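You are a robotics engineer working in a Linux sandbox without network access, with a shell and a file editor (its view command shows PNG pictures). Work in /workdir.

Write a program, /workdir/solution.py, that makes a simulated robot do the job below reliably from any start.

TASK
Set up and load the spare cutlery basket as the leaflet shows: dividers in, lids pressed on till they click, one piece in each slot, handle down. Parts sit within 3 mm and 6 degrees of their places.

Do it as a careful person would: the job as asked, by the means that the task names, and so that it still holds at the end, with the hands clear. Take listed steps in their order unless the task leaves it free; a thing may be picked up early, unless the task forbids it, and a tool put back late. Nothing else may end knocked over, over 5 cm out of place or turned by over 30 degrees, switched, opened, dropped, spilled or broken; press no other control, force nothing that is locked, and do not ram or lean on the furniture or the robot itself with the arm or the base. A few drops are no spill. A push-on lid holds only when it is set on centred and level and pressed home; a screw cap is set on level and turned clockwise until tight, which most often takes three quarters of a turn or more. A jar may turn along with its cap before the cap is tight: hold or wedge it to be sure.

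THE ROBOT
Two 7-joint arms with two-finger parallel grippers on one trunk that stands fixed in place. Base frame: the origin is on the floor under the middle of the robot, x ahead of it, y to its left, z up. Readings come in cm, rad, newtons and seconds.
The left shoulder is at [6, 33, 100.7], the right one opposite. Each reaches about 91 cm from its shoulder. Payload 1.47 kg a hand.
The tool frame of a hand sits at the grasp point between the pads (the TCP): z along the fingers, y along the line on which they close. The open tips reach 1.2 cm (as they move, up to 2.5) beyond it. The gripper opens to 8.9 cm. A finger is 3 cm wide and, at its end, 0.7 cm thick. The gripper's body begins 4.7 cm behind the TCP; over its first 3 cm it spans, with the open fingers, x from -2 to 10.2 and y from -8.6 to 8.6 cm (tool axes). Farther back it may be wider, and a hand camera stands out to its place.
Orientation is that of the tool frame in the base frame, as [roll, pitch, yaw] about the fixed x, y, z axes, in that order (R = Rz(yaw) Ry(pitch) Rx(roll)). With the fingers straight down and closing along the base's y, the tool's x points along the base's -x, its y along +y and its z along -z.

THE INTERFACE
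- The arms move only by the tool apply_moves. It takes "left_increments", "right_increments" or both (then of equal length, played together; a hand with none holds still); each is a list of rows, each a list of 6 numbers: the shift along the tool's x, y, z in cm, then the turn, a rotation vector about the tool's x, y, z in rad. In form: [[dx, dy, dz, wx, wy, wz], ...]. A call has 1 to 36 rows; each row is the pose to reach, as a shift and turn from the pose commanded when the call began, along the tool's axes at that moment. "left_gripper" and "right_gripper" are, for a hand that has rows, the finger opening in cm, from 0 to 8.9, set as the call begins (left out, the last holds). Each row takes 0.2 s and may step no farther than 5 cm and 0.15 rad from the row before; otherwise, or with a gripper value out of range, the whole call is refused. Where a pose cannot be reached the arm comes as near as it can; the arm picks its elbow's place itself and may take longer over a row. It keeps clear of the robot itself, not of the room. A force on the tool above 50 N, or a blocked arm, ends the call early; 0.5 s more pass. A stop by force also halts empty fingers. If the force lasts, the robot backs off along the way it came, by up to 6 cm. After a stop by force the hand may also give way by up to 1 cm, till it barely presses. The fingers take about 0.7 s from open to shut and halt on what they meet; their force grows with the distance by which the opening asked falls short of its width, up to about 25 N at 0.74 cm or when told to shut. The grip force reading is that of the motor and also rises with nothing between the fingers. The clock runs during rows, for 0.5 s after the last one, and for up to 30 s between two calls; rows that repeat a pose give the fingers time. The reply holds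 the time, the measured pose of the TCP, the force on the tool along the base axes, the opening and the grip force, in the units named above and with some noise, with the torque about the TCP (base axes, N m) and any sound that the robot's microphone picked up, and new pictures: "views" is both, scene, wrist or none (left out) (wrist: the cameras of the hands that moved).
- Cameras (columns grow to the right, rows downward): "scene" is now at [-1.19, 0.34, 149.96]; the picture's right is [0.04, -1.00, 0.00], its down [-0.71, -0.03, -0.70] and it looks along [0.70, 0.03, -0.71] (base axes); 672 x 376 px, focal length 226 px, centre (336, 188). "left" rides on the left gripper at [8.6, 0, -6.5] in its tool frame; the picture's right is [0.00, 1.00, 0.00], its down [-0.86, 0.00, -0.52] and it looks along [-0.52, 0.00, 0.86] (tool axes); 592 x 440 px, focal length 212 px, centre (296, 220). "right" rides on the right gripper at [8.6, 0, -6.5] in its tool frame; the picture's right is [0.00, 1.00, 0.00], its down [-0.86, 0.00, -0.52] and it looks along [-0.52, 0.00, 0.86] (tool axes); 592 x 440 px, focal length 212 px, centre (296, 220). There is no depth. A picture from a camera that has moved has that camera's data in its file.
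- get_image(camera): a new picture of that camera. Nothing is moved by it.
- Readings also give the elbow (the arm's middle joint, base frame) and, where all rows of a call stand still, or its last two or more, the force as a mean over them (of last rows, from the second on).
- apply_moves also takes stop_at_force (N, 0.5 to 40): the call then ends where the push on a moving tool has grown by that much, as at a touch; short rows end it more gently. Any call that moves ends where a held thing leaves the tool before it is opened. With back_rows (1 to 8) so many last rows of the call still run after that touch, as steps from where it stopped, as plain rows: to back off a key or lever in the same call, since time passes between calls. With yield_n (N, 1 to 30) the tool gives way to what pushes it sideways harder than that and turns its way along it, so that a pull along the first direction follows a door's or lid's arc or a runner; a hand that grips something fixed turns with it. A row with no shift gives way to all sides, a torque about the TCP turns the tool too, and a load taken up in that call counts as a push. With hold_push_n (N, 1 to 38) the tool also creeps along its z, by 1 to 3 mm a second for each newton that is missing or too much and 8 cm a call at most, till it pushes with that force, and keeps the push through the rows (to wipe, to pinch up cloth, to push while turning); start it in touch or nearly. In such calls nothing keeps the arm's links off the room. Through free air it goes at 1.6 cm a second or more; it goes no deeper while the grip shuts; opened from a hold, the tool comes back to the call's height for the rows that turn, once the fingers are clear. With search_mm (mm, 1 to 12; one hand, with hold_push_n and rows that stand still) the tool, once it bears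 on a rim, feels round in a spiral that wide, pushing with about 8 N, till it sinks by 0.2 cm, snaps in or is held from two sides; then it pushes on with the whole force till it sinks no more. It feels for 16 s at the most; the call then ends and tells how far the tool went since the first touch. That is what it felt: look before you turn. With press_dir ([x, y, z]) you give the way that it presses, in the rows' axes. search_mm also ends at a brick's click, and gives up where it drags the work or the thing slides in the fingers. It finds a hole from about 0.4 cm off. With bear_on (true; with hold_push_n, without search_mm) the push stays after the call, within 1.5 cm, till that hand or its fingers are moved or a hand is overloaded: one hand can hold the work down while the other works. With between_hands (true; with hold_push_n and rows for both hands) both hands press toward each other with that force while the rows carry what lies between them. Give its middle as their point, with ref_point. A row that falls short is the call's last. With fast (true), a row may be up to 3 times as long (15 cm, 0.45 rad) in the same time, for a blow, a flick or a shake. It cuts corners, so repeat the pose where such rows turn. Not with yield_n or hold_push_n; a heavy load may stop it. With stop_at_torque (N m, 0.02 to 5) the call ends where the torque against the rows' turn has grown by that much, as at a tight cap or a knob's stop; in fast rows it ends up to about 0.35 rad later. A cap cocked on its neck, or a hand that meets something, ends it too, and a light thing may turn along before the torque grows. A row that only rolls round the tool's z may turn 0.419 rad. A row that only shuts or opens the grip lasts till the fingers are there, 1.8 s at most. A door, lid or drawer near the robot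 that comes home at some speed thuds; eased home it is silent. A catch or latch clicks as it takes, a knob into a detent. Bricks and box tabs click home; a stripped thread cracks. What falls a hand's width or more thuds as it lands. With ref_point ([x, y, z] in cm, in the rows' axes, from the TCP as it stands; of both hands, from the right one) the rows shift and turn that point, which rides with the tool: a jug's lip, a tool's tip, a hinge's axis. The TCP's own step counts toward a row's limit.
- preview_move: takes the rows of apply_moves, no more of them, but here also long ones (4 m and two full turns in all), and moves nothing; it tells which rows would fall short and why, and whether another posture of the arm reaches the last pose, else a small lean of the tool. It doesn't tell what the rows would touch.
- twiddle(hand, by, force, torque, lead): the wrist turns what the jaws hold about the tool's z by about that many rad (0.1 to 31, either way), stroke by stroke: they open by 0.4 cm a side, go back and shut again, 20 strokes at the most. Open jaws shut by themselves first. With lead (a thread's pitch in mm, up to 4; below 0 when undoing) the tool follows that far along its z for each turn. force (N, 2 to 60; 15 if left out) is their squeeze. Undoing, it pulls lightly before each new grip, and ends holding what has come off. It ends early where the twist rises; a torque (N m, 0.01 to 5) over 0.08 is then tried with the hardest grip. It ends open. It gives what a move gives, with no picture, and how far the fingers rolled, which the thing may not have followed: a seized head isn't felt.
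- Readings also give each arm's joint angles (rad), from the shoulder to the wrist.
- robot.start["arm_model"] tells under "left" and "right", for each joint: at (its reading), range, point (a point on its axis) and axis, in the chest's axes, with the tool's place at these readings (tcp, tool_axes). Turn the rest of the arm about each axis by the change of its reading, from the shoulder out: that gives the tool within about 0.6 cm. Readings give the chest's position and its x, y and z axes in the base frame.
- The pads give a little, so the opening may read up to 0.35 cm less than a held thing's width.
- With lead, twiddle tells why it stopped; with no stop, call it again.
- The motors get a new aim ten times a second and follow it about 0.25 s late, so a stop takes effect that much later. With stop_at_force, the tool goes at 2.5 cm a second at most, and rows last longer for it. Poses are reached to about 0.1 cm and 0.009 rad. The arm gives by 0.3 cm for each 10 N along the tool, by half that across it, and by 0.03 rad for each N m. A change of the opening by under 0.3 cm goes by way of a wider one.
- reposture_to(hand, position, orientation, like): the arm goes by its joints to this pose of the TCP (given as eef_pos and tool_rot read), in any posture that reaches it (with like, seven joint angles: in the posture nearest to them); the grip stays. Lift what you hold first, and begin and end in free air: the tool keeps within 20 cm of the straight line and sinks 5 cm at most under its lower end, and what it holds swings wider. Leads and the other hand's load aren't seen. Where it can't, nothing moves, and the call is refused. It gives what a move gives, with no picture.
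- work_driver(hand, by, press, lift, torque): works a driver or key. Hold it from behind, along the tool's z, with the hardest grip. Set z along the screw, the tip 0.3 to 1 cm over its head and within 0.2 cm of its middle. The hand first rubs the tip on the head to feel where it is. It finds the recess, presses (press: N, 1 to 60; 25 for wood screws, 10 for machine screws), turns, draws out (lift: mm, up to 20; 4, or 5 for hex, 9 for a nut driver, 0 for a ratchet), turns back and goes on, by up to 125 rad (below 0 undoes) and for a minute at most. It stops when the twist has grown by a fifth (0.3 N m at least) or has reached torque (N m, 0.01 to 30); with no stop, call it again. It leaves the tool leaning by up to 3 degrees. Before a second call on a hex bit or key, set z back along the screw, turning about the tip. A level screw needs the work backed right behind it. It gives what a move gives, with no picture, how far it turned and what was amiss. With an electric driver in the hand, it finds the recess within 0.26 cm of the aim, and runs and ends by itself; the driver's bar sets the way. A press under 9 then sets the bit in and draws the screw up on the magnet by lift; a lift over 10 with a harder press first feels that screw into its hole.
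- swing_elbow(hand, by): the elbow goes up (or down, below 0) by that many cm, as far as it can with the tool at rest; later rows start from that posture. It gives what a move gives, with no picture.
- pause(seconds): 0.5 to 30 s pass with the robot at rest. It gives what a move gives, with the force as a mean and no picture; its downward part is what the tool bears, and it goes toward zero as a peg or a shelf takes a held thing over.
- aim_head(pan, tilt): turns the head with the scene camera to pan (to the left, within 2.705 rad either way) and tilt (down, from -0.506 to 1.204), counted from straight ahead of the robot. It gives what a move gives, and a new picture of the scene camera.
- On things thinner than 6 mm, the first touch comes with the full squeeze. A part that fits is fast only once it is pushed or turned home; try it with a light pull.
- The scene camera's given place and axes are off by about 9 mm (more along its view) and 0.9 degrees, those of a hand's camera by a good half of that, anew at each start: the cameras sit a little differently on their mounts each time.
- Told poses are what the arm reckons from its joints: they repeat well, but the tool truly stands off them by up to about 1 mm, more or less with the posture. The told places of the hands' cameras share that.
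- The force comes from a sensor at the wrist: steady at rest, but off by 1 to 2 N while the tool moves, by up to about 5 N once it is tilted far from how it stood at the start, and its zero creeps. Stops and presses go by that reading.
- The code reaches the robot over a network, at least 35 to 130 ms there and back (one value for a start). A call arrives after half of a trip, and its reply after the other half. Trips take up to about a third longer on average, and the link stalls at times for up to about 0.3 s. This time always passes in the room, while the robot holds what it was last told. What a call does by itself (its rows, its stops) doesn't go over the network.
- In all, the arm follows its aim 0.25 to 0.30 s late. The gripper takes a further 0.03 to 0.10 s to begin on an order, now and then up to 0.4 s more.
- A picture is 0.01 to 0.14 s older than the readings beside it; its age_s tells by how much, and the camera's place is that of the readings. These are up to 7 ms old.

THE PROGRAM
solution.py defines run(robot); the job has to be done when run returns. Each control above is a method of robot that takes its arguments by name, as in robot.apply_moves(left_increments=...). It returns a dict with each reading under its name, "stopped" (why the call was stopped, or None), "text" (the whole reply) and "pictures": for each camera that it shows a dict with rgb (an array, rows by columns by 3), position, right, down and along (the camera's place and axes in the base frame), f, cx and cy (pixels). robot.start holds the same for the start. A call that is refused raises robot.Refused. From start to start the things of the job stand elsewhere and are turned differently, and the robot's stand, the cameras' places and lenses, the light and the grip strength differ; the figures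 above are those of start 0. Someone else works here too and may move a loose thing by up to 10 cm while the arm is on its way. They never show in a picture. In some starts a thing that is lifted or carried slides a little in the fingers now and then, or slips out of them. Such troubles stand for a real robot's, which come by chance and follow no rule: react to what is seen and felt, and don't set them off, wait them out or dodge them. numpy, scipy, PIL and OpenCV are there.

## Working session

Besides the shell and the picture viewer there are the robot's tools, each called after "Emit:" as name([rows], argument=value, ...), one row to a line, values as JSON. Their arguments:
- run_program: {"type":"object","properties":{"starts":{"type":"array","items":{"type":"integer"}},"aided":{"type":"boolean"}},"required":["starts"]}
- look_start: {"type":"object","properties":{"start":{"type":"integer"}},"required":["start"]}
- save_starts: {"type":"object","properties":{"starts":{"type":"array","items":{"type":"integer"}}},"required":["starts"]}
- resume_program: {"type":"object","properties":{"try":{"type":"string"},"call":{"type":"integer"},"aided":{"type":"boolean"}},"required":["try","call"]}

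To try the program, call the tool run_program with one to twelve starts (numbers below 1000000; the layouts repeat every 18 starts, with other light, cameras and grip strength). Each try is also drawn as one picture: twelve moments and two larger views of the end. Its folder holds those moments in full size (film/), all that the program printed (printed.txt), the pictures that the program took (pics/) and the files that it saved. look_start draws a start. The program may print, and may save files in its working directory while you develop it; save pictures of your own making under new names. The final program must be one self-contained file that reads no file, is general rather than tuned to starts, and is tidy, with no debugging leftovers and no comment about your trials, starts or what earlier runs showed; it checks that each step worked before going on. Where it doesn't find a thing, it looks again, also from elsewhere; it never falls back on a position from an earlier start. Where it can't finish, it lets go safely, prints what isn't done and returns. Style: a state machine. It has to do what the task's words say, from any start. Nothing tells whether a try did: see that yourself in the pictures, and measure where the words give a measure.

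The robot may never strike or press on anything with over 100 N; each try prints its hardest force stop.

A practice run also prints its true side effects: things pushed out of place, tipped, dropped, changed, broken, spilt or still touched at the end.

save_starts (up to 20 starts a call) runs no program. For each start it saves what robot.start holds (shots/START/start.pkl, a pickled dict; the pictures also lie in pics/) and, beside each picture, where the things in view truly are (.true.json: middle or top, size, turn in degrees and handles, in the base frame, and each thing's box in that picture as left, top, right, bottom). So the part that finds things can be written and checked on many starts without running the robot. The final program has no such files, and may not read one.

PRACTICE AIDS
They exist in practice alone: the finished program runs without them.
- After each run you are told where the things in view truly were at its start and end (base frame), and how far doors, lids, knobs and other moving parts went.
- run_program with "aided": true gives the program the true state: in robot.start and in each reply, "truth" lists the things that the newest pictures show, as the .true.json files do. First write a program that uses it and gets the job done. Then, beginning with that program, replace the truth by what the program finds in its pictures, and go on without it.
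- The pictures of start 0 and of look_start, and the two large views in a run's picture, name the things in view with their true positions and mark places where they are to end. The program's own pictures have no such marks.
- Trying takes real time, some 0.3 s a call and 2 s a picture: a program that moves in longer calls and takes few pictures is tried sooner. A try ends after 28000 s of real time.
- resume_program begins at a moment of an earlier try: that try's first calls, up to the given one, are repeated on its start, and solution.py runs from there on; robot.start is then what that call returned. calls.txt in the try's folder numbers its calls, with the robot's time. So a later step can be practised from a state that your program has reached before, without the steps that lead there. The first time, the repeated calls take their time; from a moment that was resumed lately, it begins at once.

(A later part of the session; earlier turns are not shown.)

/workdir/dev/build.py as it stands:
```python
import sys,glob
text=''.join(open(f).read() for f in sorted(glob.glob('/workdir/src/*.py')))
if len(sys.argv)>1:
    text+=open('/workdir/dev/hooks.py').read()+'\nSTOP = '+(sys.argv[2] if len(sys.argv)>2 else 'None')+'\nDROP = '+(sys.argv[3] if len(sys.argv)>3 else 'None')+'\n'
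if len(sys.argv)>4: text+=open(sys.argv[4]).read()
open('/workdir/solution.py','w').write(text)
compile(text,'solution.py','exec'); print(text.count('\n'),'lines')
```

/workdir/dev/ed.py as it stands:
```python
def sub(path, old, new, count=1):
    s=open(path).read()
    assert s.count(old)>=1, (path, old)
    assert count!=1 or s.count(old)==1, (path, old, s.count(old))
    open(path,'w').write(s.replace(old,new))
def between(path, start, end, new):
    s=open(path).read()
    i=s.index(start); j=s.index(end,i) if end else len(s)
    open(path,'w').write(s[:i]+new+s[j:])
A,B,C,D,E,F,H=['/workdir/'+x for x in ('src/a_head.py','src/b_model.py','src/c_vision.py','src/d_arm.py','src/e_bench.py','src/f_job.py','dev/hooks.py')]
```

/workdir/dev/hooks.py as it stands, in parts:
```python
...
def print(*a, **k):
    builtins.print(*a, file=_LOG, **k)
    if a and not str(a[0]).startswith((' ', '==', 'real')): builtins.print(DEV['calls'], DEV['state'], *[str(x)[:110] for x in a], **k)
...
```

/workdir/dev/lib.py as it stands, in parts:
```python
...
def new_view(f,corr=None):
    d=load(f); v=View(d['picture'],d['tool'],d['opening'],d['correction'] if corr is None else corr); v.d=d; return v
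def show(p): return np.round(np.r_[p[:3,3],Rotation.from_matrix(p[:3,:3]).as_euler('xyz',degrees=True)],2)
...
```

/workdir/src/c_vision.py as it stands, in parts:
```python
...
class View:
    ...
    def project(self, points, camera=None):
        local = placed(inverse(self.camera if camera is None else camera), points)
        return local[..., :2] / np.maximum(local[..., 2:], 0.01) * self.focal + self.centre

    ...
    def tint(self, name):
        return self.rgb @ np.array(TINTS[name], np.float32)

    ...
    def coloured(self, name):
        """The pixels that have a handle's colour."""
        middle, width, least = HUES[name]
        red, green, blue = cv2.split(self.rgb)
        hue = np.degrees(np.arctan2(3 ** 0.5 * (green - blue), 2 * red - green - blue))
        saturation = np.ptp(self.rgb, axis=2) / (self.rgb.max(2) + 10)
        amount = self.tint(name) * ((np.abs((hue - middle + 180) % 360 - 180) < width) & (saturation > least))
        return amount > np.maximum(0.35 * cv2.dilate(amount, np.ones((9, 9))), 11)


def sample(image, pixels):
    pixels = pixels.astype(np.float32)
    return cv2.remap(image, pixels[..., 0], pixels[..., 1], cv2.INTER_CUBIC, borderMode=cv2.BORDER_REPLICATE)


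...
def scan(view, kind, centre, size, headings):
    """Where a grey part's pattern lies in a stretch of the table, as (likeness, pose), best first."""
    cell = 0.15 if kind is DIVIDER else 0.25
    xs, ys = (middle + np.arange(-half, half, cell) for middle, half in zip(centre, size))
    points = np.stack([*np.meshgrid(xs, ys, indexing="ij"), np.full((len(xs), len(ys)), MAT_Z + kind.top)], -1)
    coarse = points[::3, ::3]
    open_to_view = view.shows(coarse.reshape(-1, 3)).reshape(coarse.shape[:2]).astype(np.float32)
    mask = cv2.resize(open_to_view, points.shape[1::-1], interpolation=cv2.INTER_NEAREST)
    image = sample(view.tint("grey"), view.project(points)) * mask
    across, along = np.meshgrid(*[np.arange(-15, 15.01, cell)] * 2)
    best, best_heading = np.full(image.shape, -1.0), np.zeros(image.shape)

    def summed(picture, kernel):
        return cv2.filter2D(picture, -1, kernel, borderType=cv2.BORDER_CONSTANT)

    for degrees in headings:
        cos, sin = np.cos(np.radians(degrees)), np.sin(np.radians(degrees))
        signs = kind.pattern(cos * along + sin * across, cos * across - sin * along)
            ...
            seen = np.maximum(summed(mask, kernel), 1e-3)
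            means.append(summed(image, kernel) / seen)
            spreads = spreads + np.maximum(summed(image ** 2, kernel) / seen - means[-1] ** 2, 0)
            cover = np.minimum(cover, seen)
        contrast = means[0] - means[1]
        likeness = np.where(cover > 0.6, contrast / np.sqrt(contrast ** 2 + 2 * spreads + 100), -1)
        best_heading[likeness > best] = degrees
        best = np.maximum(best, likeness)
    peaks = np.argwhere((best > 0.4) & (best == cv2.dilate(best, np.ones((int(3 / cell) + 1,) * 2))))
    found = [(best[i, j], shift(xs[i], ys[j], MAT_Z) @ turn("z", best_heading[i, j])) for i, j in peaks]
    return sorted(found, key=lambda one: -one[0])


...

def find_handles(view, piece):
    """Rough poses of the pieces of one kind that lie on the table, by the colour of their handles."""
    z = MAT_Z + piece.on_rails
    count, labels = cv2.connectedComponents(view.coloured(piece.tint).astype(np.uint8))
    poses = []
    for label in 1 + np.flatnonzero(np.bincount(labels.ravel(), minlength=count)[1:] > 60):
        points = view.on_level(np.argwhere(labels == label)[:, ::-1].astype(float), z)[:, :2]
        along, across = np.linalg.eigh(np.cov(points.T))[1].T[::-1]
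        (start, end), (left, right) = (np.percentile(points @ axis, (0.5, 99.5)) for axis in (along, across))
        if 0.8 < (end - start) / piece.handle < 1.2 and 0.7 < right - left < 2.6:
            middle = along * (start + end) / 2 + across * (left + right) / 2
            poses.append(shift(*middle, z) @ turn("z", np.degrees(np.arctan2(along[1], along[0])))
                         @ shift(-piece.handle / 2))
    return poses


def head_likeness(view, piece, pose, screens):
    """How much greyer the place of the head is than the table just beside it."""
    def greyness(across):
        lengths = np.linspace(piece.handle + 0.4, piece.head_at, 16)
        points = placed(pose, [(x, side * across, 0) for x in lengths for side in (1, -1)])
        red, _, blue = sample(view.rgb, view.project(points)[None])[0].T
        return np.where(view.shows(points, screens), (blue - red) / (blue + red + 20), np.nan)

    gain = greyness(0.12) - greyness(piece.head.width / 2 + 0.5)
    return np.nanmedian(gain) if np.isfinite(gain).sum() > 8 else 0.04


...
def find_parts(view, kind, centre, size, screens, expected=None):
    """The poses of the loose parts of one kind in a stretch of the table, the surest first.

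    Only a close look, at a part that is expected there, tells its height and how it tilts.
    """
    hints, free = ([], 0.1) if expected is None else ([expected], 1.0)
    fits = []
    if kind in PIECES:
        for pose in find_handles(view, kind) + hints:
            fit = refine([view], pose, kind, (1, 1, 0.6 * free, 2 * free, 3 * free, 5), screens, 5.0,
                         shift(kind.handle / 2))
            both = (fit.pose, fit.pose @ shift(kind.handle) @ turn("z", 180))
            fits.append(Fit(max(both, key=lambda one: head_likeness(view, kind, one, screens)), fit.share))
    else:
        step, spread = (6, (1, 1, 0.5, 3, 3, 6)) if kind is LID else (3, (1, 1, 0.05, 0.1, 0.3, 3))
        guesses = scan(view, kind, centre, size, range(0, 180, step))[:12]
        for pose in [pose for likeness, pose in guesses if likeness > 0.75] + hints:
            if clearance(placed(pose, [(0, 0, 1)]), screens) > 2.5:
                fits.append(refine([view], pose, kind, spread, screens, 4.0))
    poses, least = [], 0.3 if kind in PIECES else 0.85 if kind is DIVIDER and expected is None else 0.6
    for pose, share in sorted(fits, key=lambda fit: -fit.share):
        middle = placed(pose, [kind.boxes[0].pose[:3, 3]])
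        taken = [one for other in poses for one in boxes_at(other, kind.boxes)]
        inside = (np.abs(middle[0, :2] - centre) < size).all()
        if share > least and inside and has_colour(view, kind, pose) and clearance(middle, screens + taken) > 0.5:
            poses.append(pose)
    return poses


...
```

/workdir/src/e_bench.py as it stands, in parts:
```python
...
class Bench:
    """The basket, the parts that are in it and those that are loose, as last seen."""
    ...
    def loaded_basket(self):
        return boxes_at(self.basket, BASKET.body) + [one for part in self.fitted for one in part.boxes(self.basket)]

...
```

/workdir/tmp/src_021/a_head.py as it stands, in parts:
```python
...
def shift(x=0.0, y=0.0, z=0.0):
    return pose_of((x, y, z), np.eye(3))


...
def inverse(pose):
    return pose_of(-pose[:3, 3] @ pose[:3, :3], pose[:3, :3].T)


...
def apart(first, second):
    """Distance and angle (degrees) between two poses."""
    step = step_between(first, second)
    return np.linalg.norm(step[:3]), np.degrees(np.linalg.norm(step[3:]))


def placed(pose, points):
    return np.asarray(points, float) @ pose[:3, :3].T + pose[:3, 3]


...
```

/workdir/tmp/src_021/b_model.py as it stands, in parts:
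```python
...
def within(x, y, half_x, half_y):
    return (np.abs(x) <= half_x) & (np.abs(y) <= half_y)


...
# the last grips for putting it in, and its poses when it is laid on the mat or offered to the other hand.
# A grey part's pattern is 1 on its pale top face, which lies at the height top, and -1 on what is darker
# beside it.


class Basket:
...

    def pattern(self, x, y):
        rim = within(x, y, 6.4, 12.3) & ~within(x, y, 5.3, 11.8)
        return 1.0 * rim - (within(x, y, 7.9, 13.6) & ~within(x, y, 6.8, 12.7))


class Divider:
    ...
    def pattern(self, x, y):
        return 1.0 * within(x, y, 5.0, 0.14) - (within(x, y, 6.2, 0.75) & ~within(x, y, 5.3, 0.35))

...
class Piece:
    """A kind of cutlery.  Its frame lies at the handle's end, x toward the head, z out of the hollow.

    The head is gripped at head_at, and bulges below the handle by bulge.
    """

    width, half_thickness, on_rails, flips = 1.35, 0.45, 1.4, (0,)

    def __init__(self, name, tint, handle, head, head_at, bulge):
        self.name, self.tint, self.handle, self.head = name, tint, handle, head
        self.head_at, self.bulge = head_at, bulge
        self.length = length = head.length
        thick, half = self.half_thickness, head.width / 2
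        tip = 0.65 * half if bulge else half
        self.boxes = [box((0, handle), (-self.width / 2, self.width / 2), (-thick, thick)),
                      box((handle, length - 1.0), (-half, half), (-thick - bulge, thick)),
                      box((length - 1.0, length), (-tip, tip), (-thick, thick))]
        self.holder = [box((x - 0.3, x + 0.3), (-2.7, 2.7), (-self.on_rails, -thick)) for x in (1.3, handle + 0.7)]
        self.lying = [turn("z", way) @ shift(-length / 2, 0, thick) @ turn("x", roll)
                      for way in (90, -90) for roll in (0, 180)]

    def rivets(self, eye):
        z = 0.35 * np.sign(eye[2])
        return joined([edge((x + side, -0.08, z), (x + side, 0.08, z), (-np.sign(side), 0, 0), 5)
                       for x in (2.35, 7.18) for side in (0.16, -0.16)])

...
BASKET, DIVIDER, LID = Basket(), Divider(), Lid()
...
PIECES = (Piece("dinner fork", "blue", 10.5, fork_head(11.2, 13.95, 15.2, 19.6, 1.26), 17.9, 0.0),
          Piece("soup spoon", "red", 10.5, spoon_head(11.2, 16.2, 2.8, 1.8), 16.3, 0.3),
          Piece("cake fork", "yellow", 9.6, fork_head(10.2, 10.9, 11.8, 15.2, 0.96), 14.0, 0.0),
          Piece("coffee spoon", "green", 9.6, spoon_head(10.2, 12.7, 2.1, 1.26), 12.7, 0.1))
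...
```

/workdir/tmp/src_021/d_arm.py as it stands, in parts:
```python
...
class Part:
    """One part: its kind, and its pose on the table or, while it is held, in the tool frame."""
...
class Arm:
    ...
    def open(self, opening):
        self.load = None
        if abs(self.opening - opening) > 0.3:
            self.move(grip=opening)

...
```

```bash
cd /workdir && export OMP_NUM_THREADS=1 && cp -r src tmp/src_022 && cat > tmp/e34.py <<'EOF'
import sys; sys.path.insert(0,'dev')
from ed import *
between(C,'def find_handles(','def head_likeness(','')
sub(C,'''    """Where a grey part's pattern lies in a stretch of the table, as (likeness, pose), best first."""
    cell = 0.15 if kind is DIVIDER else 0.25
''','''    """Where a part's pattern lies in a stretch of the table, as (likeness, pose), best first."""
    cell, spacing = 0.15 if kind is DIVIDER else 0.25, 1.5 if kind in PIECES else 3.0
''')
sub(C,'''    image = sample(view.tint("grey"), view.project(points)) * mask
''','''    image = sample(view.coloured(kind.tint) if kind in PIECES else view.tint("grey"), view.project(points)) * mask
''')
sub(C,'''np.ones((int(3 / cell) + 1,) * 2))))''','''np.ones((int(spacing / cell) + 1,) * 2))))''')
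sub(C,'''        """The pixels that have a handle's colour."""''','''        """A picture that is 100 where there is a handle's colour, else 0."""''')
sub(C,'''        return amount > np.maximum(0.35 * cv2.dilate(amount, np.ones((9, 9))), 11)''','''        return np.float32(100) * (amount > np.maximum(0.35 * cv2.dilate(amount, np.ones((9, 9))), 11))''')
sub(C,'''        for pose in find_handles(view, kind) + hints:
''','''        guesses = scan(view, kind, centre, size, range(0, 180, 5))[:12]
        for pose in [pose @ shift(-kind.handle / 2, 0, kind.top) for _, pose in guesses] + hints:
''')
sub(B,'''    width, half_thickness, on_rails, flips = 1.35, 0.45, 1.4, (0,)
''','''    width, half_thickness, flips = 1.35, 0.45, (0,)
    top = 1.4
''')
sub(B,'''(-self.on_rails, -thick))''','''(-self.top, -thick))''')
sub(B,'''    def rivets(self, eye):''','''    def pattern(self, x, y):
        half = self.handle / 2
        return 1.0 * within(x, y, half - 0.4, 0.45) - (within(x, y, half + 1.2, 1.9) & ~within(x, y, half + 0.5, 1.2))

    def rivets(self, eye):''')
sub(B,'''# A grey part's pattern is 1 on its pale top face, which lies at the height top, and -1 on what is darker
# beside it.
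''','''# A part's pattern is 1 on its top face or its handle, which lies at the height top, and -1 on what is
# darker or of another colour beside it.
''')
EOF
python3 tmp/e34.py && python3 dev/build.py && cat > tmp/f1.py <<'EOF'
import sys; sys.path.insert(0,'dev')
from lib import *
import lib
OLD={}
for f in sorted(glob.glob('/workdir/tmp/src_022/[abc]*.py')): exec(compile(open(f).read(),f,'exec'),OLD)
def unpackfit(o): return [Part({k.name:k for k in (DIVIDER,LID,*PIECES)}[p[1]],p[2]) for p in o[1]]
fs=sorted(glob.glob(sys.argv[1]))[int(sys.argv[2])::int(sys.argv[3])]
tn=to=0; n=0; same=0
for f in fs:
    v=new_view(f); d=v.d; ov=OLD['View'](d['picture'],d['tool'],d['opening'],d['correction'])
    b=Bench(); b.basket=d['basket']; b.fitted=unpackfit(d['fitted']); home=d['home']
    y=placed(inverse(home),v.camera[:3,3])[1]; my=0 if abs(y)<10 else 33*np.sign(y)
    centre,size=placed(home,(-8,my,0))[:2],(24,26 if my else 16)
    for k,ok in zip(PIECES,OLD['PIECES']):
        t=time.time(); new=find_parts(v,k,centre,size,b.loaded_basket()); tn+=time.time()-t
        t=time.time(); old=OLD['find_parts'](ov,ok,centre,size,b.loaded_basket()); to+=time.time()-t
        def tr(p):
            m=placed(p,(k.length/2,0,0)); T=[t for t in d['truth'] if k.name in t['name']]
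            if not T: return '?'
            t=min(T,key=lambda t:np.linalg.norm(t['centre']-m)); return f"T {np.round(t['centre']-m,1)} yaw {t['yaw']} tilt {t['tilt']}"
        for p in new:
            if not any(np.less(apart(p,o),(0.6,4)).all() for o in old): print(f[5:],k.name,'NEW',show(p)[[0,1,2,5]],tr(p),flush=True)
            else: same+=1
        for p in old:
            if not any(np.less(apart(p,o),(0.6,4)).all() for o in new): print(f[5:],k.name,'LOST',show(p)[[0,1,2,5]],tr(p),flush=True)
    n+=1
print(n,'views',same,'same; s per view new',tn/n,'old',to/n)
EOF
ls runs/022*/v*search* | wc -l; (timeout 500 python3 tmp/f1.py 'runs/022*/v*search*' 0 14 > tmp/o1.txt & timeout 500 python3 tmp/f1.py 'runs/019*/v*search*' 0 2 > tmp/o2.txt; wait); cat tmp/o1.txt tmp/o2.txt | cut -c1-170
```

```text
2007 lines
546
022_start200/v0456_search_l.pkl soup spoon NEW [51.56 22.03 76.2   0.36] T [ 1.9  0.1 -0.1] yaw -90.0 tilt 90
022_start200/v0804_search_l.pkl soup spoon NEW [53.56 27.17 76.2  -0.1 ] T [-0.1  0.1 -0.1] yaw -90.0 tilt 90
022_start200/v0804_search_l.pkl soup spoon NEW [51.31 22.01 76.2   0.35] T [ 2.2  0.1 -0.1] yaw -90.0 tilt 90
022_start200/v0804_search_l.pkl soup spoon LOST [52.56 27.16 76.2  -0.03] T [ 0.9  0.1 -0.1] yaw -90.0 tilt 90
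022_start200/v1043_search_l.pkl soup spoon NEW [53.55 22.06 76.2   0.  ] T [-0.1  0.1 -0.1] yaw -90.0 tilt 90
022_start200/v1043_search_l.pkl soup spoon NEW [51.29 22.6  76.19 26.34] T [-0.1  0.1  0.1] yaw -64.0 tilt 88
022_start200/v1097_search_r.pkl cake fork NEW [ 53.05 -22.55  76.2    4.05] T [ 0.5 -0.6  0. ] yaw -90.0 tilt 90
022_start200/v1097_search_r.pkl cake fork NEW [ 51.06 -17.52  76.2   -1.1 ] T [ 2.4 -0.5 -0. ] yaw -90.0 tilt 90
022_start202/v0978_search_r.pkl coffee spoon NEW [ 67.93 -21.58  76.2   82.26] T [ 0.5  4.2 -0.9] yaw -8.0 tilt 90
022_start204/v0683_search_r.pkl dinner fork NEW [  71.91    4.5    76.2  -180.  ] T [ 0.4 -2.8  8.8] yaw -90.0 tilt 0
022_start204/v0752_search_r.pkl coffee spoon NEW [ 48.52 -42.18  76.2    4.64] T [ 0.1 -0.  -0. ] yaw -86.0 tilt 90
022_start204/v0752_search_r.pkl coffee spoon NEW [ 46.   -42.11  76.19  31.38] T [-0.3 -0.2  0. ] yaw 124.0 tilt 99
022_start204/v0814_search_r.pkl coffee spoon NEW [ 48.56 -42.19  76.2    4.86] T [ 0.1 -0.  -0. ] yaw -86.0 tilt 90
022_start204/v0814_search_r.pkl coffee spoon NEW [ 46.04 -42.16  76.2   31.67] T [-0.3 -0.2  0. ] yaw 124.0 tilt 99
022_start207/v0210_search_r.pkl dinner fork NEW [ 58.16  -6.26  76.19 -88.55] T [-0.1  3.4 -1. ] yaw 3.0 tilt 90
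022_start207/v0210_search_r.pkl dinner fork LOST [ 58.09  -3.99  76.19 -88.75] T [ 0.   1.1 -1. ] yaw 3.0 tilt 90
022_start207/v0792_search_r.pkl coffee spoon NEW [ 64.27 -15.8   76.2   89.54] T [-0.6  3.6 -0.4] yaw -81.0 tilt 88
022_start208/v0640_search_r.pkl cake fork NEW [ 53.52 -37.24  76.19   0.26] T [-0.  -0.4  0. ] yaw -90.0 tilt 90
022_start208/v0640_search_r.pkl cake fork NEW [ 54.5  -34.09  76.2   90.21] T [ 6.6 -2.3  0. ] yaw -90.0 tilt 90
022_start208/v0640_search_r.pkl cake fork NEW [ 51.75 -33.46  76.19   7.15] T [ 1.8 -0.7  0. ] yaw -90.0 tilt 90
022_start209/v0518_search_r.pkl dinner fork NEW [  76.82   -0.91   76.2  -180.  ] T [ 0.6 -2.6  8.8] yaw -90.0 tilt 0
39 views 75 same; s per view new 1.867199848859738 old 0.3199000175182636
019_start63/v0029_search_r.pkl cake fork LOST [ 63.45 -18.77  76.2    0.58] T [ 0.  -0.1  0. ] yaw -90.0 tilt 90
019_start65/v0442_search_r.pkl soup spoon LOST [ 47.78   2.03  76.2  -91.95] T [ 0.2  8.2 -0.1] yaw -88.0 tilt 86
019_start65/v0462_search_r.pkl cake fork NEW [ 53.48 -32.56  76.2    0.19] T [ 0.  -0.7 -0. ] yaw -90.0 tilt 90
019_start65/v0462_search_r.pkl cake fork NEW [ 50.48 -28.03  76.2   -0.07] T [ 3.  -0.8 -0. ] yaw -90.0 tilt 90
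44 views 157 same; s per view new 1.9353345090692693 old 0.4307182160290805
```

```bash
cd /workdir && ls && wc -l src/*.py && diff -rq src tmp/src_022; cat src/a_head.py src/b_model.py
```

```text
dev
pics
runs
shots
solution.py
src
src_015
start0
tmp
   139 src/a_head.py
   344 src/b_model.py
   455 src/c_vision.py
   315 src/d_arm.py
   251 src/e_bench.py
   503 src/f_job.py
  2007 total
Files src/b_model.py and tmp/src_022/b_model.py differ
Files src/c_vision.py and tmp/src_022/c_vision.py differ
"""Set up and load the spare cutlery basket: dividers, lids, then the cutlery bay by bay.

Lengths are in cm.  A pose is a 4 x 4 matrix, in the base frame unless its name says otherwise.
"""
from collections import namedtuple
from contextlib import suppress
from enum import Enum, auto
from functools import lru_cache
from itertools import product

import cv2
import numpy as np
from scipy.optimize import least_squares
from scipy.spatial.transform import Rotation


# ---------------------------------------------------------------- poses and boxes

Box = namedtuple("Box", "pose half")


def pose_of(place, axes):
    pose = np.eye(4)
    pose[:3, :3], pose[:3, 3] = axes, place
    return pose


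def shift(x=0.0, y=0.0, z=0.0):
    return pose_of((x, y, z), np.eye(3))


def turn(axis, degrees):
    return pose_of((0, 0, 0), Rotation.from_euler(axis, degrees, degrees=True).as_matrix())


def nudge(step):
    """The pose for a shift and a rotation vector (six numbers)."""
    return pose_of(step[:3], Rotation.from_rotvec(step[3:6]).as_matrix())


def nudges(steps):
    poses = np.tile(np.eye(4), (len(steps), 1, 1))
    poses[:, :3, :3], poses[:, :3, 3] = Rotation.from_rotvec(steps[:, 3:]).as_matrix(), steps[:, :3]
    return poses


def inverse(pose):
    return pose_of(-pose[:3, 3] @ pose[:3, :3], pose[:3, :3].T)


def step_between(first, second):
    """Shift and rotation vector from one pose to another, along the axes of the first."""
    change = inverse(first) @ second
    return np.r_[change[:3, 3], Rotation.from_matrix(change[:3, :3]).as_rotvec()]


def apart(first, second):
    """Distance and angle (degrees) between two poses."""
    step = step_between(first, second)
    return np.linalg.norm(step[:3]), np.degrees(np.linalg.norm(step[3:]))


def placed(pose, points):
    return np.asarray(points, float) @ pose[:3, :3].T + pose[:3, 3]


def placed_by_each(poses, points):
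    return points @ poses[:, :3, :3].transpose(0, 2, 1) + poses[:, None, :3, 3]


def raised(pose, height):
    return shift(z=height) @ pose


def backed(tool, distance):
    """A tool's pose drawn back, as nearly upward as it can go without moving along its closing line."""
    closing = tool[:3, 1]
    return shift(*distance * unit((0, 0, 1) - closing[2] * closing)) @ tool


def heading(pose):
    return np.degrees(np.arctan2(pose[1, 0], pose[0, 0]))


def levelled(pose, z):
    """The same place and heading, level at the height z."""
    return shift(*pose[:2, 3], z) @ turn("z", heading(pose))


def face_up(pose):
    """The turn about its length that brings a part's z upward."""
    return turn("x", 180 if pose[2, 2] < 0 else 0)


def unit(vectors):
    return vectors / (np.linalg.norm(vectors, axis=-1, keepdims=True) + 1e-9)


def box(xs, ys, zs):
    spans = np.array([xs, ys, zs], float)
    return Box(shift(*spans.mean(1)), np.abs(spans[:, 1] - spans[:, 0]) / 2)


def boxes_at(pose, boxes, margin=0.0):
    return [Box(pose @ one.pose, one.half + margin) for one in boxes]


def hidden(eye, points, boxes):
    """Which points have a box between them and the eye."""
    covered = np.zeros(len(points), bool)
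    for one in boxes:
        start = placed(inverse(one.pose), eye)
        ray = (points - eye) @ one.pose[:3, :3] + 1e-9
        ends = np.array([(-one.half - start) / ray, (one.half - start) / ray])
        enter, leave = ends.min(0).max(1), ends.max(0).min(1)
        covered |= (0 < enter) & (enter < leave) & (enter < 0.99)
    return covered


def clearance(points, boxes):
    """The least distance from any point to any box, negative inside."""
    least = 99.0
    for one in boxes:
        out = np.abs(placed(inverse(one.pose), points)) - one.half
        gaps = np.linalg.norm(np.maximum(out, 0), axis=1) + np.minimum(out.max(1), 0)
        least = min(least, gaps.min())
    return least


def skin(boxes, spacing=0.8):
    """Points spread over the faces of some boxes."""
    points = []
    for one in boxes:
        ticks = [np.linspace(-half, half, int(2 * half / spacing) + 2) for half in one.half]
        grid = np.stack(np.meshgrid(*ticks), -1).reshape(-1, 3)
        points.append(placed(one.pose, grid[np.isclose(np.abs(grid), one.half).any(1)]))
    return np.vstack(points)


# ---------------------------------------------------------------- the parts and the hand

MAT_Z = 74.8

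# Points on the edges of a part, each with the edge's direction, the way out of the part and the
# depth of the side wall below it.
Edges = namedtuple("Edges", "points along out wall")


def joined(parts):
    return Edges(*(np.concatenate(column) for column in zip(*parts)))


def edge(start, end, out, count, wall=0.0):
    start, end = np.array(start, float), np.array(end, float)
    points = start + (np.arange(count)[:, None] + 0.5) / count * (end - start)
    return Edges(points, np.tile(unit(end - start), (count, 1)),
                 np.tile(np.array(out, float), (count, 1)), np.full(count, wall))


def rectangle(x, half_x, half_y, z, counts, wall, hole=False):
    """The edges of a level face or hole, short of its corners."""
    way, long_x, long_y = -1 if hole else 1, half_x - 0.12, half_y - 0.12
    sides = []
    for side in (1, -1):
        at_x, at_y = x + side * half_x, side * half_y
        sides.append(edge((x - long_x, at_y, z), (x + long_x, at_y, z), (0, way * side, 0), counts[0], wall))
        sides.append(edge((at_x, -long_y, z), (at_x, long_y, z), (way * side, 0, 0), counts[1], wall))
    return joined(sides)


def outline(solid, eye, rounding):
    """The silhouette of a box with rounded edges, without an end whose face is turned to the eye."""
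    core, sides = solid.half - rounding, []
    for axis in range(3):
        across = [other for other in range(3) if other != axis]
        for signs in ((1, 1), (1, -1), (-1, 1), (-1, -1)):
            corner = np.zeros(3)
            corner[across] = signs
            middle, along = solid.pose[:3, 3] + corner * core, np.eye(3)[axis]
            out = unit(np.cross(along, middle - eye))
            out = out if out @ corner > 0 else -out
            if (out * corner)[across].min() >= 0 and corner[0] * unit(eye - middle)[0] < 0.28:
                middle, half = middle + rounding * out, along * (core[axis] - 0.08)
                sides.append(edge(middle - half, middle + half, out, 24 if core[axis] > 2 else 9))
    return joined(sides)


def within(x, y, half_x, half_y):
    return (np.abs(x) <= half_x) & (np.abs(y) <= half_y)


def finger_tip(opening):
    """How far the fingers end beyond the TCP; they swing on links."""
    return np.sqrt(5.5 ** 2 - (opening / 2 - 0.9) ** 2) - 3.0


def hand_boxes(opening):
    """Body, camera, fingers and links, in the tool frame."""
    tip, gap = finger_tip(opening), opening / 2
    knuckle_y, knuckle_z = 5.1 + 1.05 * gap - 0.06 * gap ** 2, -4.0 - 0.3 * gap - 0.075 * gap ** 2
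    boxes = [box((-2.3, 2.7), (-5.1, 5.1), (-17, -4.8)), box((-5.5, -2.3), (-1.8, 1.8), (-12.3, -8)),
             box((7.2, 10.6), (-2.2, 2.2), (-10, -6.6)), box((2.7, 7.2), (-0.8, 0.8), (-12.5, -9))]
    for side in (1, -1):
        boxes += [box((-1.5, 1.5), (side * gap, side * (gap + 0.7)), (tip - 1.2, tip)),
                  box((-1.5, 1.5), (side * gap, side * (gap + 1.4)), (tip - 4.9, tip - 1.2)),
                  box((-1.3, 1.3), (side * gap, side * (gap + 2.9)), (tip - 7.2, tip - 4.9)),
                  box((-0.7, 0.7), (side * (gap + 2), side * knuckle_y), (knuckle_z - 2, knuckle_z + 0.65))]
    return boxes


@lru_cache(None)
def hand_skin(opening):
    """Points on the hand, closest together on the fingers."""
    boxes = hand_boxes(opening)
    return np.vstack([skin(boxes, 0.9), skin([one for one in boxes if one.pose[2, 3] > -2.5], 0.35)])


def tool_over(x, z, lean, depth=2.45):
    """A tool pose whose axis runs down through (x, 0, z), depth beyond the TCP.

    The fingers close along y and point toward +x by lean degrees; the camera is on the +x side.
    """
    return shift(x, 0, z) @ turn("y", -lean) @ turn("x", 180) @ shift(z=-depth)


def corner_drop(lean):
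    """How far a leaning finger's lower corner lies below the middle of its tip."""
    return 1.5 * abs(np.sin(np.radians(lean)))


class Grip(namedtuple("Grip", "tool dislike width opening slack last", defaults=(0.0, 0.0, 0.4, True))):
    """A way to hold a part.

    It has the tool's pose in the part's frame, how much less it is liked, the part's width there, how wide
    the fingers open, how far short they may stop, and whether the part can be put in its place so held.
    """

    @property
    def sink(self):
        """How much farther the finger tips reach once they have shut."""
        return max(finger_tip(self.width) - finger_tip(self.opening), 0.0)


# Each kind of part below tells its colour (tint), its solid boxes and those of its holder, the edges to
# look for from an eye, the turns (flips) that leave it the same, the grips that suit it where it lies,
# the last grips for putting it in, and its poses when it is laid on the mat or offered to the other hand.
# A part's pattern is 1 on its top face or its handle, which lies at the height top, and -1 on what is
# darker or of another colour beside it.


class Basket:
    """Its frame lies under its middle, with x away from the robot and y toward its handle."""

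    name, tint = "basket", "grey"
    floor, top = 0.4, 7.9
    bays, grooves = (9.0, 3.0, -3.0, -9.0), (6.0, 0.0, -6.0)
    body = [box((-6.55, 6.55), (-12.47, 12.47), (0, top)), box((-3.1, 3.1), (12.47, 14.9), (6.0, 7.4))]

    def __init__(self):
        self.boxes = [box((side * 5.75, side * 6.25), (y - 0.6, y + 0.6), (self.top, self.top + 0.7))
                      for side in (1, -1) for y in self.bays]
        ledge, end = self.top, self.top - 0.23
        self.rim = joined([one for side in (1, -1) for one in (
            edge((side * 6.55, -12.2, ledge), (side * 6.55, 12.2, ledge), (side, 0, 0), 60, 0.5),
            edge((side * 5.17, -11.7, ledge), (side * 5.17, 11.7, ledge), (-side, 0, 0), 50, 7.0),
            edge((-4.9, side * 12.47, end), (4.9, side * 12.47, end), (0, side, 0), 30, 0.8),
            edge((-4.9, side * 11.97, end), (4.9, side * 11.97, end), (0, -side, 0), 20, 7.0))])

    def edges(self, eye):
        return self.rim

    def pattern(self, x, y):
        rim = within(x, y, 6.4, 12.3) & ~within(x, y, 5.3, 11.8)
        return 1.0 * rim - (within(x, y, 7.9, 13.6) & ~within(x, y, 6.8, 12.7))


class Divider:
    """Its frame lies under its middle, with x along it.  Its top has a broad band without holes."""

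    name, tint, flips = "divider", "grey", (0, 180)
    top = 7.3
    boxes = [box((-5.1, 5.1), (-0.2, 0.2), (0, top))]
    holder = [box((end * 3.0, end * 5.2), (side * 0.25, side * 0.7), (0, 1.5)) for end in (1, -1) for side in (1, -1)]
    holes = np.array([(x, 0, z) for x in np.arange(-4.4, 4.5, 0.8).clip(-4.3, 4.3) for z in np.arange(1.1, 5.7, 0.9)])
    rim = joined([edge((-4.5, 0, top), (4.5, 0, top), (0, 0, 1), 9), edge((-4.5, 0, 0), (4.5, 0, 0), (0, 0, -1), 9),
                  edge((5.1, 0, 1), (5.1, 0, top), (1, 0, 0), 9), edge((-5.1, 0, 1), (-5.1, 0, top), (-1, 0, 0), 9)])
    upside_down = shift(z=2 * holes[:, 2].mean()) @ turn("x", 180)
    lying = [turn("z", way) @ shift(z=z) @ turn("x", side * roll) @ shift(z=-3.65)
             for way in (0, 180) for side in (1, -1) for roll, z in ((90, 0.2), (65, 1.7), (115, 1.7))]

    def edges(self, eye):
        return rectangle(0, 5.1, 0.2, self.top, (24, 8), self.top)

    def pattern(self, x, y):
        return 1.0 * within(x, y, 5.0, 0.14) - (within(x, y, 6.2, 0.75) & ~within(x, y, 5.3, 0.35))

    def by_top(self, x, lean, depth, dislike):
        return Grip(tool_over(x, self.top - depth, lean), dislike, 0.4, 2.4, last=-3 < x < 2)

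    def by_edges(self, pose, x, way, give, depth):
        """From above, across the top and the bottom edge; the hand rolls by up to give degrees less than the plate."""
        face = shift(x, 0, self.top / 2) @ turn("x", -90 if pose[2, 1] > 0 else 90) @ turn("z", way)
        roll = np.degrees(np.arcsin(np.clip((pose @ face)[2, 1], -1, 1)))
        spared = np.clip(roll, -give, give)
        tool = face @ turn("x", -spared) @ tool_over(0, 0, 0, finger_tip(self.top))
        overlap = self.top / 2 * abs(np.sin(np.radians(spared)))
        lowest = placed(pose @ tool, hand_skin(self.top))[:, 2].min()
        depth = min(depth, (lowest - floor_under(self, pose)) / max(-(pose @ tool)[2, 2], 0.1) - overlap)
        dislike = 1.2 - depth + 0.01 * give if abs(roll) < 40 and depth > 0 else np.inf
        return Grip(tool @ shift(z=depth + overlap), dislike, 7.15, 8.7, max(depth, 0.4), False)

    def grips(self, pose):
        """By the upper edge; less deep or nearer an end if something leans there; across the edges if it lies."""
        pinches = self.last_grips() + [self.by_top(x, lean, depth, 1.0 + 0.15 * abs(x) + 0.7 * (2.3 - depth))
                                       for x, lean in ((0, 15), (0, 0), (2.5, 15), (-2.5, 15), (4.2, 0), (-4.2, 15))
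                                       for depth in (2, 1.3)]
        if pose[2, 2] < 0:
            pinches = [grip._replace(tool=shift(z=self.top) @ turn("x", 180) @ grip.tool, last=False)
                       for grip in pinches]
        return pinches + [self.by_edges(pose, *choice)
                          for choice in product((3.5, -3.5, 4.3, -4.3), (0, 180), (0, 25), (1.0, 0.4))]

    def last_grips(self):
        return [self.by_top(0.0, 15, 2.3, 0.0), self.by_top(-1.0, 28, 2.3, 0.4), self.by_top(1.0, 0, 2.3, 0.6)]

    def offers(self, side, held):
        return [shift(0, y, z) @ turn("z", way) @ turn("x", -roll * side) @ shift(z=-self.top / 2)
                for y, z, way, roll in product((-8, 0, 8), (13, 17), (-25, 0, 25), (35, 55, 90))]


class Lid:
    """Its frame lies under its middle, with x along it; a block stands at each end."""

    name, tint, flips = "lid", "grey", (0, 180)
    top, slots = 0.8, (3.25, 0.0, -3.25)
    boxes = [box((-5.25, 5.25), (-2.85, 2.85), (0, top)),
             box((5.25, 6.7), (-1.4, 1.4), (0, 2.2)), box((-6.7, -5.25), (-1.4, 1.4), (0, 2.2))]
    holder, lying = [], [turn("z", way) for way in (0, 60, -60)]

    def edges(self, eye):
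        return joined([rectangle(0, 5.25, 2.85, self.top, (22, 16), self.top)]
                      + [rectangle(x, 0.575, 0.825, self.top, (4, 6), self.top, hole=True) for x in self.slots]
                      + [rectangle(x, 0.725, 1.4, 2.2, (3, 5), 2.2) for x in (5.97, -5.97)])

    def pattern(self, x, y):
        from_slot = np.min([np.abs(x - slot) for slot in self.slots], 0)
        plate = within(x, y, 5.1, 2.65) & ~within(from_slot, y, 0.7, 0.95)
        beside = within(x, y, 5.0, 4.0) & (np.abs(y) > 3.4)
        return 1.0 * plate - (beside | within(from_slot, y, 0.45, 0.7))

    def grips(self, pose):
        return self.last_grips()

    def last_grips(self):
        return [Grip(tool_over(-6.5, z, lean), dislike, 2.8, 4.4)
                for z, lean, dislike in ((1.3, 20, 0.0), (1.25, 30, 0.4), (1.15, 0, 0.5))]


class Head:
    """The steel of a piece of cutlery, by the corners (x, y) of half its outline."""

    tint, boxes = "grey", []

    def __init__(self, corners):
        corners = np.c_[corners, np.zeros(len(corners))]
        self.length, self.width = corners[-1, 0], 2 * corners[:, 1].max()
        self.rim = joined([edge(start * mirror, end * mirror, np.cross((0, 0, 1), unit(end - start)) * mirror,
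                                int(np.linalg.norm(end - start) / 0.25) + 1)
                           for start, end in zip(corners, corners[1:]) for mirror in ((1, 1, 1), (1, -1, 1))])

    def edges(self, eye):
        return self.rim


def fork_head(neck, shoulder, tines, tip, half_width):
    return Head([(neck, 0.28), (shoulder, 0.3), (tines, half_width), (tip, half_width - 0.12)])


def spoon_head(neck, middle, half_length, half_width):
    angles = np.linspace(np.pi - np.arcsin(0.3 / half_width), 0, 14)
    return Head([(neck, 0.28), *zip(middle + half_length * np.cos(angles), half_width * np.sin(angles))])


class Piece:
    """A kind of cutlery.  Its frame lies at the handle's end, x toward the head, z out of the hollow.

    The head is gripped at head_at, and bulges below the handle by bulge.
    """

    width, half_thickness, flips = 1.35, 0.45, (0,)
    top = 1.4

    def __init__(self, name, tint, handle, head, head_at, bulge):
        self.name, self.tint, self.handle, self.head = name, tint, handle, head
        self.head_at, self.bulge = head_at, bulge
        self.length = length = head.length
        thick, half = self.half_thickness, head.width / 2
        tip = 0.65 * half if bulge else half
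        self.boxes = [box((0, handle), (-self.width / 2, self.width / 2), (-thick, thick)),
                      box((handle, length - 1.0), (-half, half), (-thick - bulge, thick)),
                      box((length - 1.0, length), (-tip, tip), (-thick, thick))]
        self.holder = [box((x - 0.3, x + 0.3), (-2.7, 2.7), (-self.top, -thick)) for x in (1.3, handle + 0.7)]
        self.lying = [turn("z", way) @ shift(-length / 2, 0, thick) @ turn("x", roll)
                      for way in (90, -90) for roll in (0, 180)]

    def pattern(self, x, y):
        half = self.handle / 2
        return 1.0 * within(x, y, half - 0.4, 0.45) - (within(x, y, half + 1.2, 1.9) & ~within(x, y, half + 0.5, 1.2))

    def rivets(self, eye):
        z = 0.35 * np.sign(eye[2])
        return joined([edge((x + side, -0.08, z), (x + side, 0.08, z), (-np.sign(side), 0, 0), 5)
                       for x in (2.35, 7.18) for side in (0.16, -0.16)])

    def edges(self, eye):
        return outline(self.boxes[0], eye, 0.15)

    def grips(self, pose):
        """By the handle, with the camera toward the head or away from it, clear of the mat or of the rails.

        The width lies between the handle's width and its thickness, as the piece may be on its side.
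        """
        deep, face = np.clip(MAT_Z + 0.15 - placed(pose, (4, 0, 0))[2], -0.95, -0.3), face_up(pose)
        holds = ((3.8, 0, 28, 0.0), (3.8, 0, 17, 0.3), (4.0, 180, 0, 0.3), (4.0, 180, -15, 0.6),
                 (2.0, 0, 28, 0.9), (5.5, 0, 28, 0.9), (5.5, 180, -15, 1.2))
        return [Grip(face @ shift(x) @ turn("z", way) @ tool_over(0, lowest + corner_drop(lean), lean), dislike + more,
                     1.15, 2.8, max(-0.2 - lowest, 0.4), False)
                for lowest, more in ((deep, 0.0), (-0.3, 0.8)) for x, way, lean, dislike in holds]

    def last_grips(self):
        """Across the head, leaning so that the piece can be stood on its handle from above."""
        return [Grip(turn("z", 180) @ tool_over(-self.head_at, 0, lean, depth=1.0), dislike,
                     self.head.width, self.head.width + 1.2) for lean, dislike in ((55, 0.0), (50, 0.3), (46, 0.8))]

    def offers(self, side, held):
        """Level; or, if it is held from the back, with its head raised so that it can be taken from below."""
        if held.tool[2, 2] > 0:
            return [shift(0, y, 20) @ turn("z", way * side) @ turn("y", -pitch) @ turn("x", 180) @ shift(-9)
                    for y, way, pitch in product((-8, 0, 8), (60, 90), (30, 42))]
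        return [shift(0, y, 7) @ turn("z", way * side) @ shift(-9) for y in range(-12, 13, 6) for way in (90, 108)]


def floor_under(kind, pose):
    """The height of what a part lies on: the mat, or the lower table beside it."""
    return min(MAT_Z, placed(pose, skin(kind.boxes[:1], 99))[:, 2].min())


BASKET, DIVIDER, LID = Basket(), Divider(), Lid()
# How far the mouth of a slot lies above the basket's floor.
MOUTH = BASKET.top + LID.top - BASKET.floor


class Assembly:
    """The basket with the dividers and lids that are in it, as (kind, pose in its frame)."""

    tint = "grey"

    def __init__(self, parts):
        self.boxes, edges = list(BASKET.boxes), [BASKET.rim]
        for kind, pose in parts:
            own = kind.edges(None)
            self.boxes += boxes_at(pose, kind.boxes)
            edges.append(own._replace(points=placed(pose, own.points)))
        self.all = joined(edges)

    def edges(self, eye):
        return self.all


# One kind for each bay, from the basket's handle on.
PIECES = (Piece("dinner fork", "blue", 10.5, fork_head(11.2, 13.95, 15.2, 19.6, 1.26), 17.9, 0.0),
          Piece("soup spoon", "red", 10.5, spoon_head(11.2, 16.2, 2.8, 1.8), 16.3, 0.3),
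          Piece("cake fork", "yellow", 9.6, fork_head(10.2, 10.9, 11.8, 15.2, 0.96), 14.0, 0.0),
          Piece("coffee spoon", "green", 9.6, spoon_head(10.2, 12.7, 2.1, 1.26), 12.7, 0.1))

# The leaflet's steps in their order; place is in the basket's frame.  Each bay is filled from the back.
Step = namedtuple("Step", "label kind place")
STEPS = ([Step(f"divider {index + 1}", DIVIDER, shift(0, y, BASKET.floor)) for index, y in enumerate(BASKET.grooves)]
         + [Step(f"lid {index + 1}", LID, shift(0, y, BASKET.top)) for index, y in enumerate(BASKET.bays)]
         + [Step(f"{piece.name} {index + 1}", piece, shift(x, y, BASKET.floor) @ turn("y", -90))
            for piece, y in zip(PIECES, BASKET.bays) for index, x in enumerate(LID.slots)])
```

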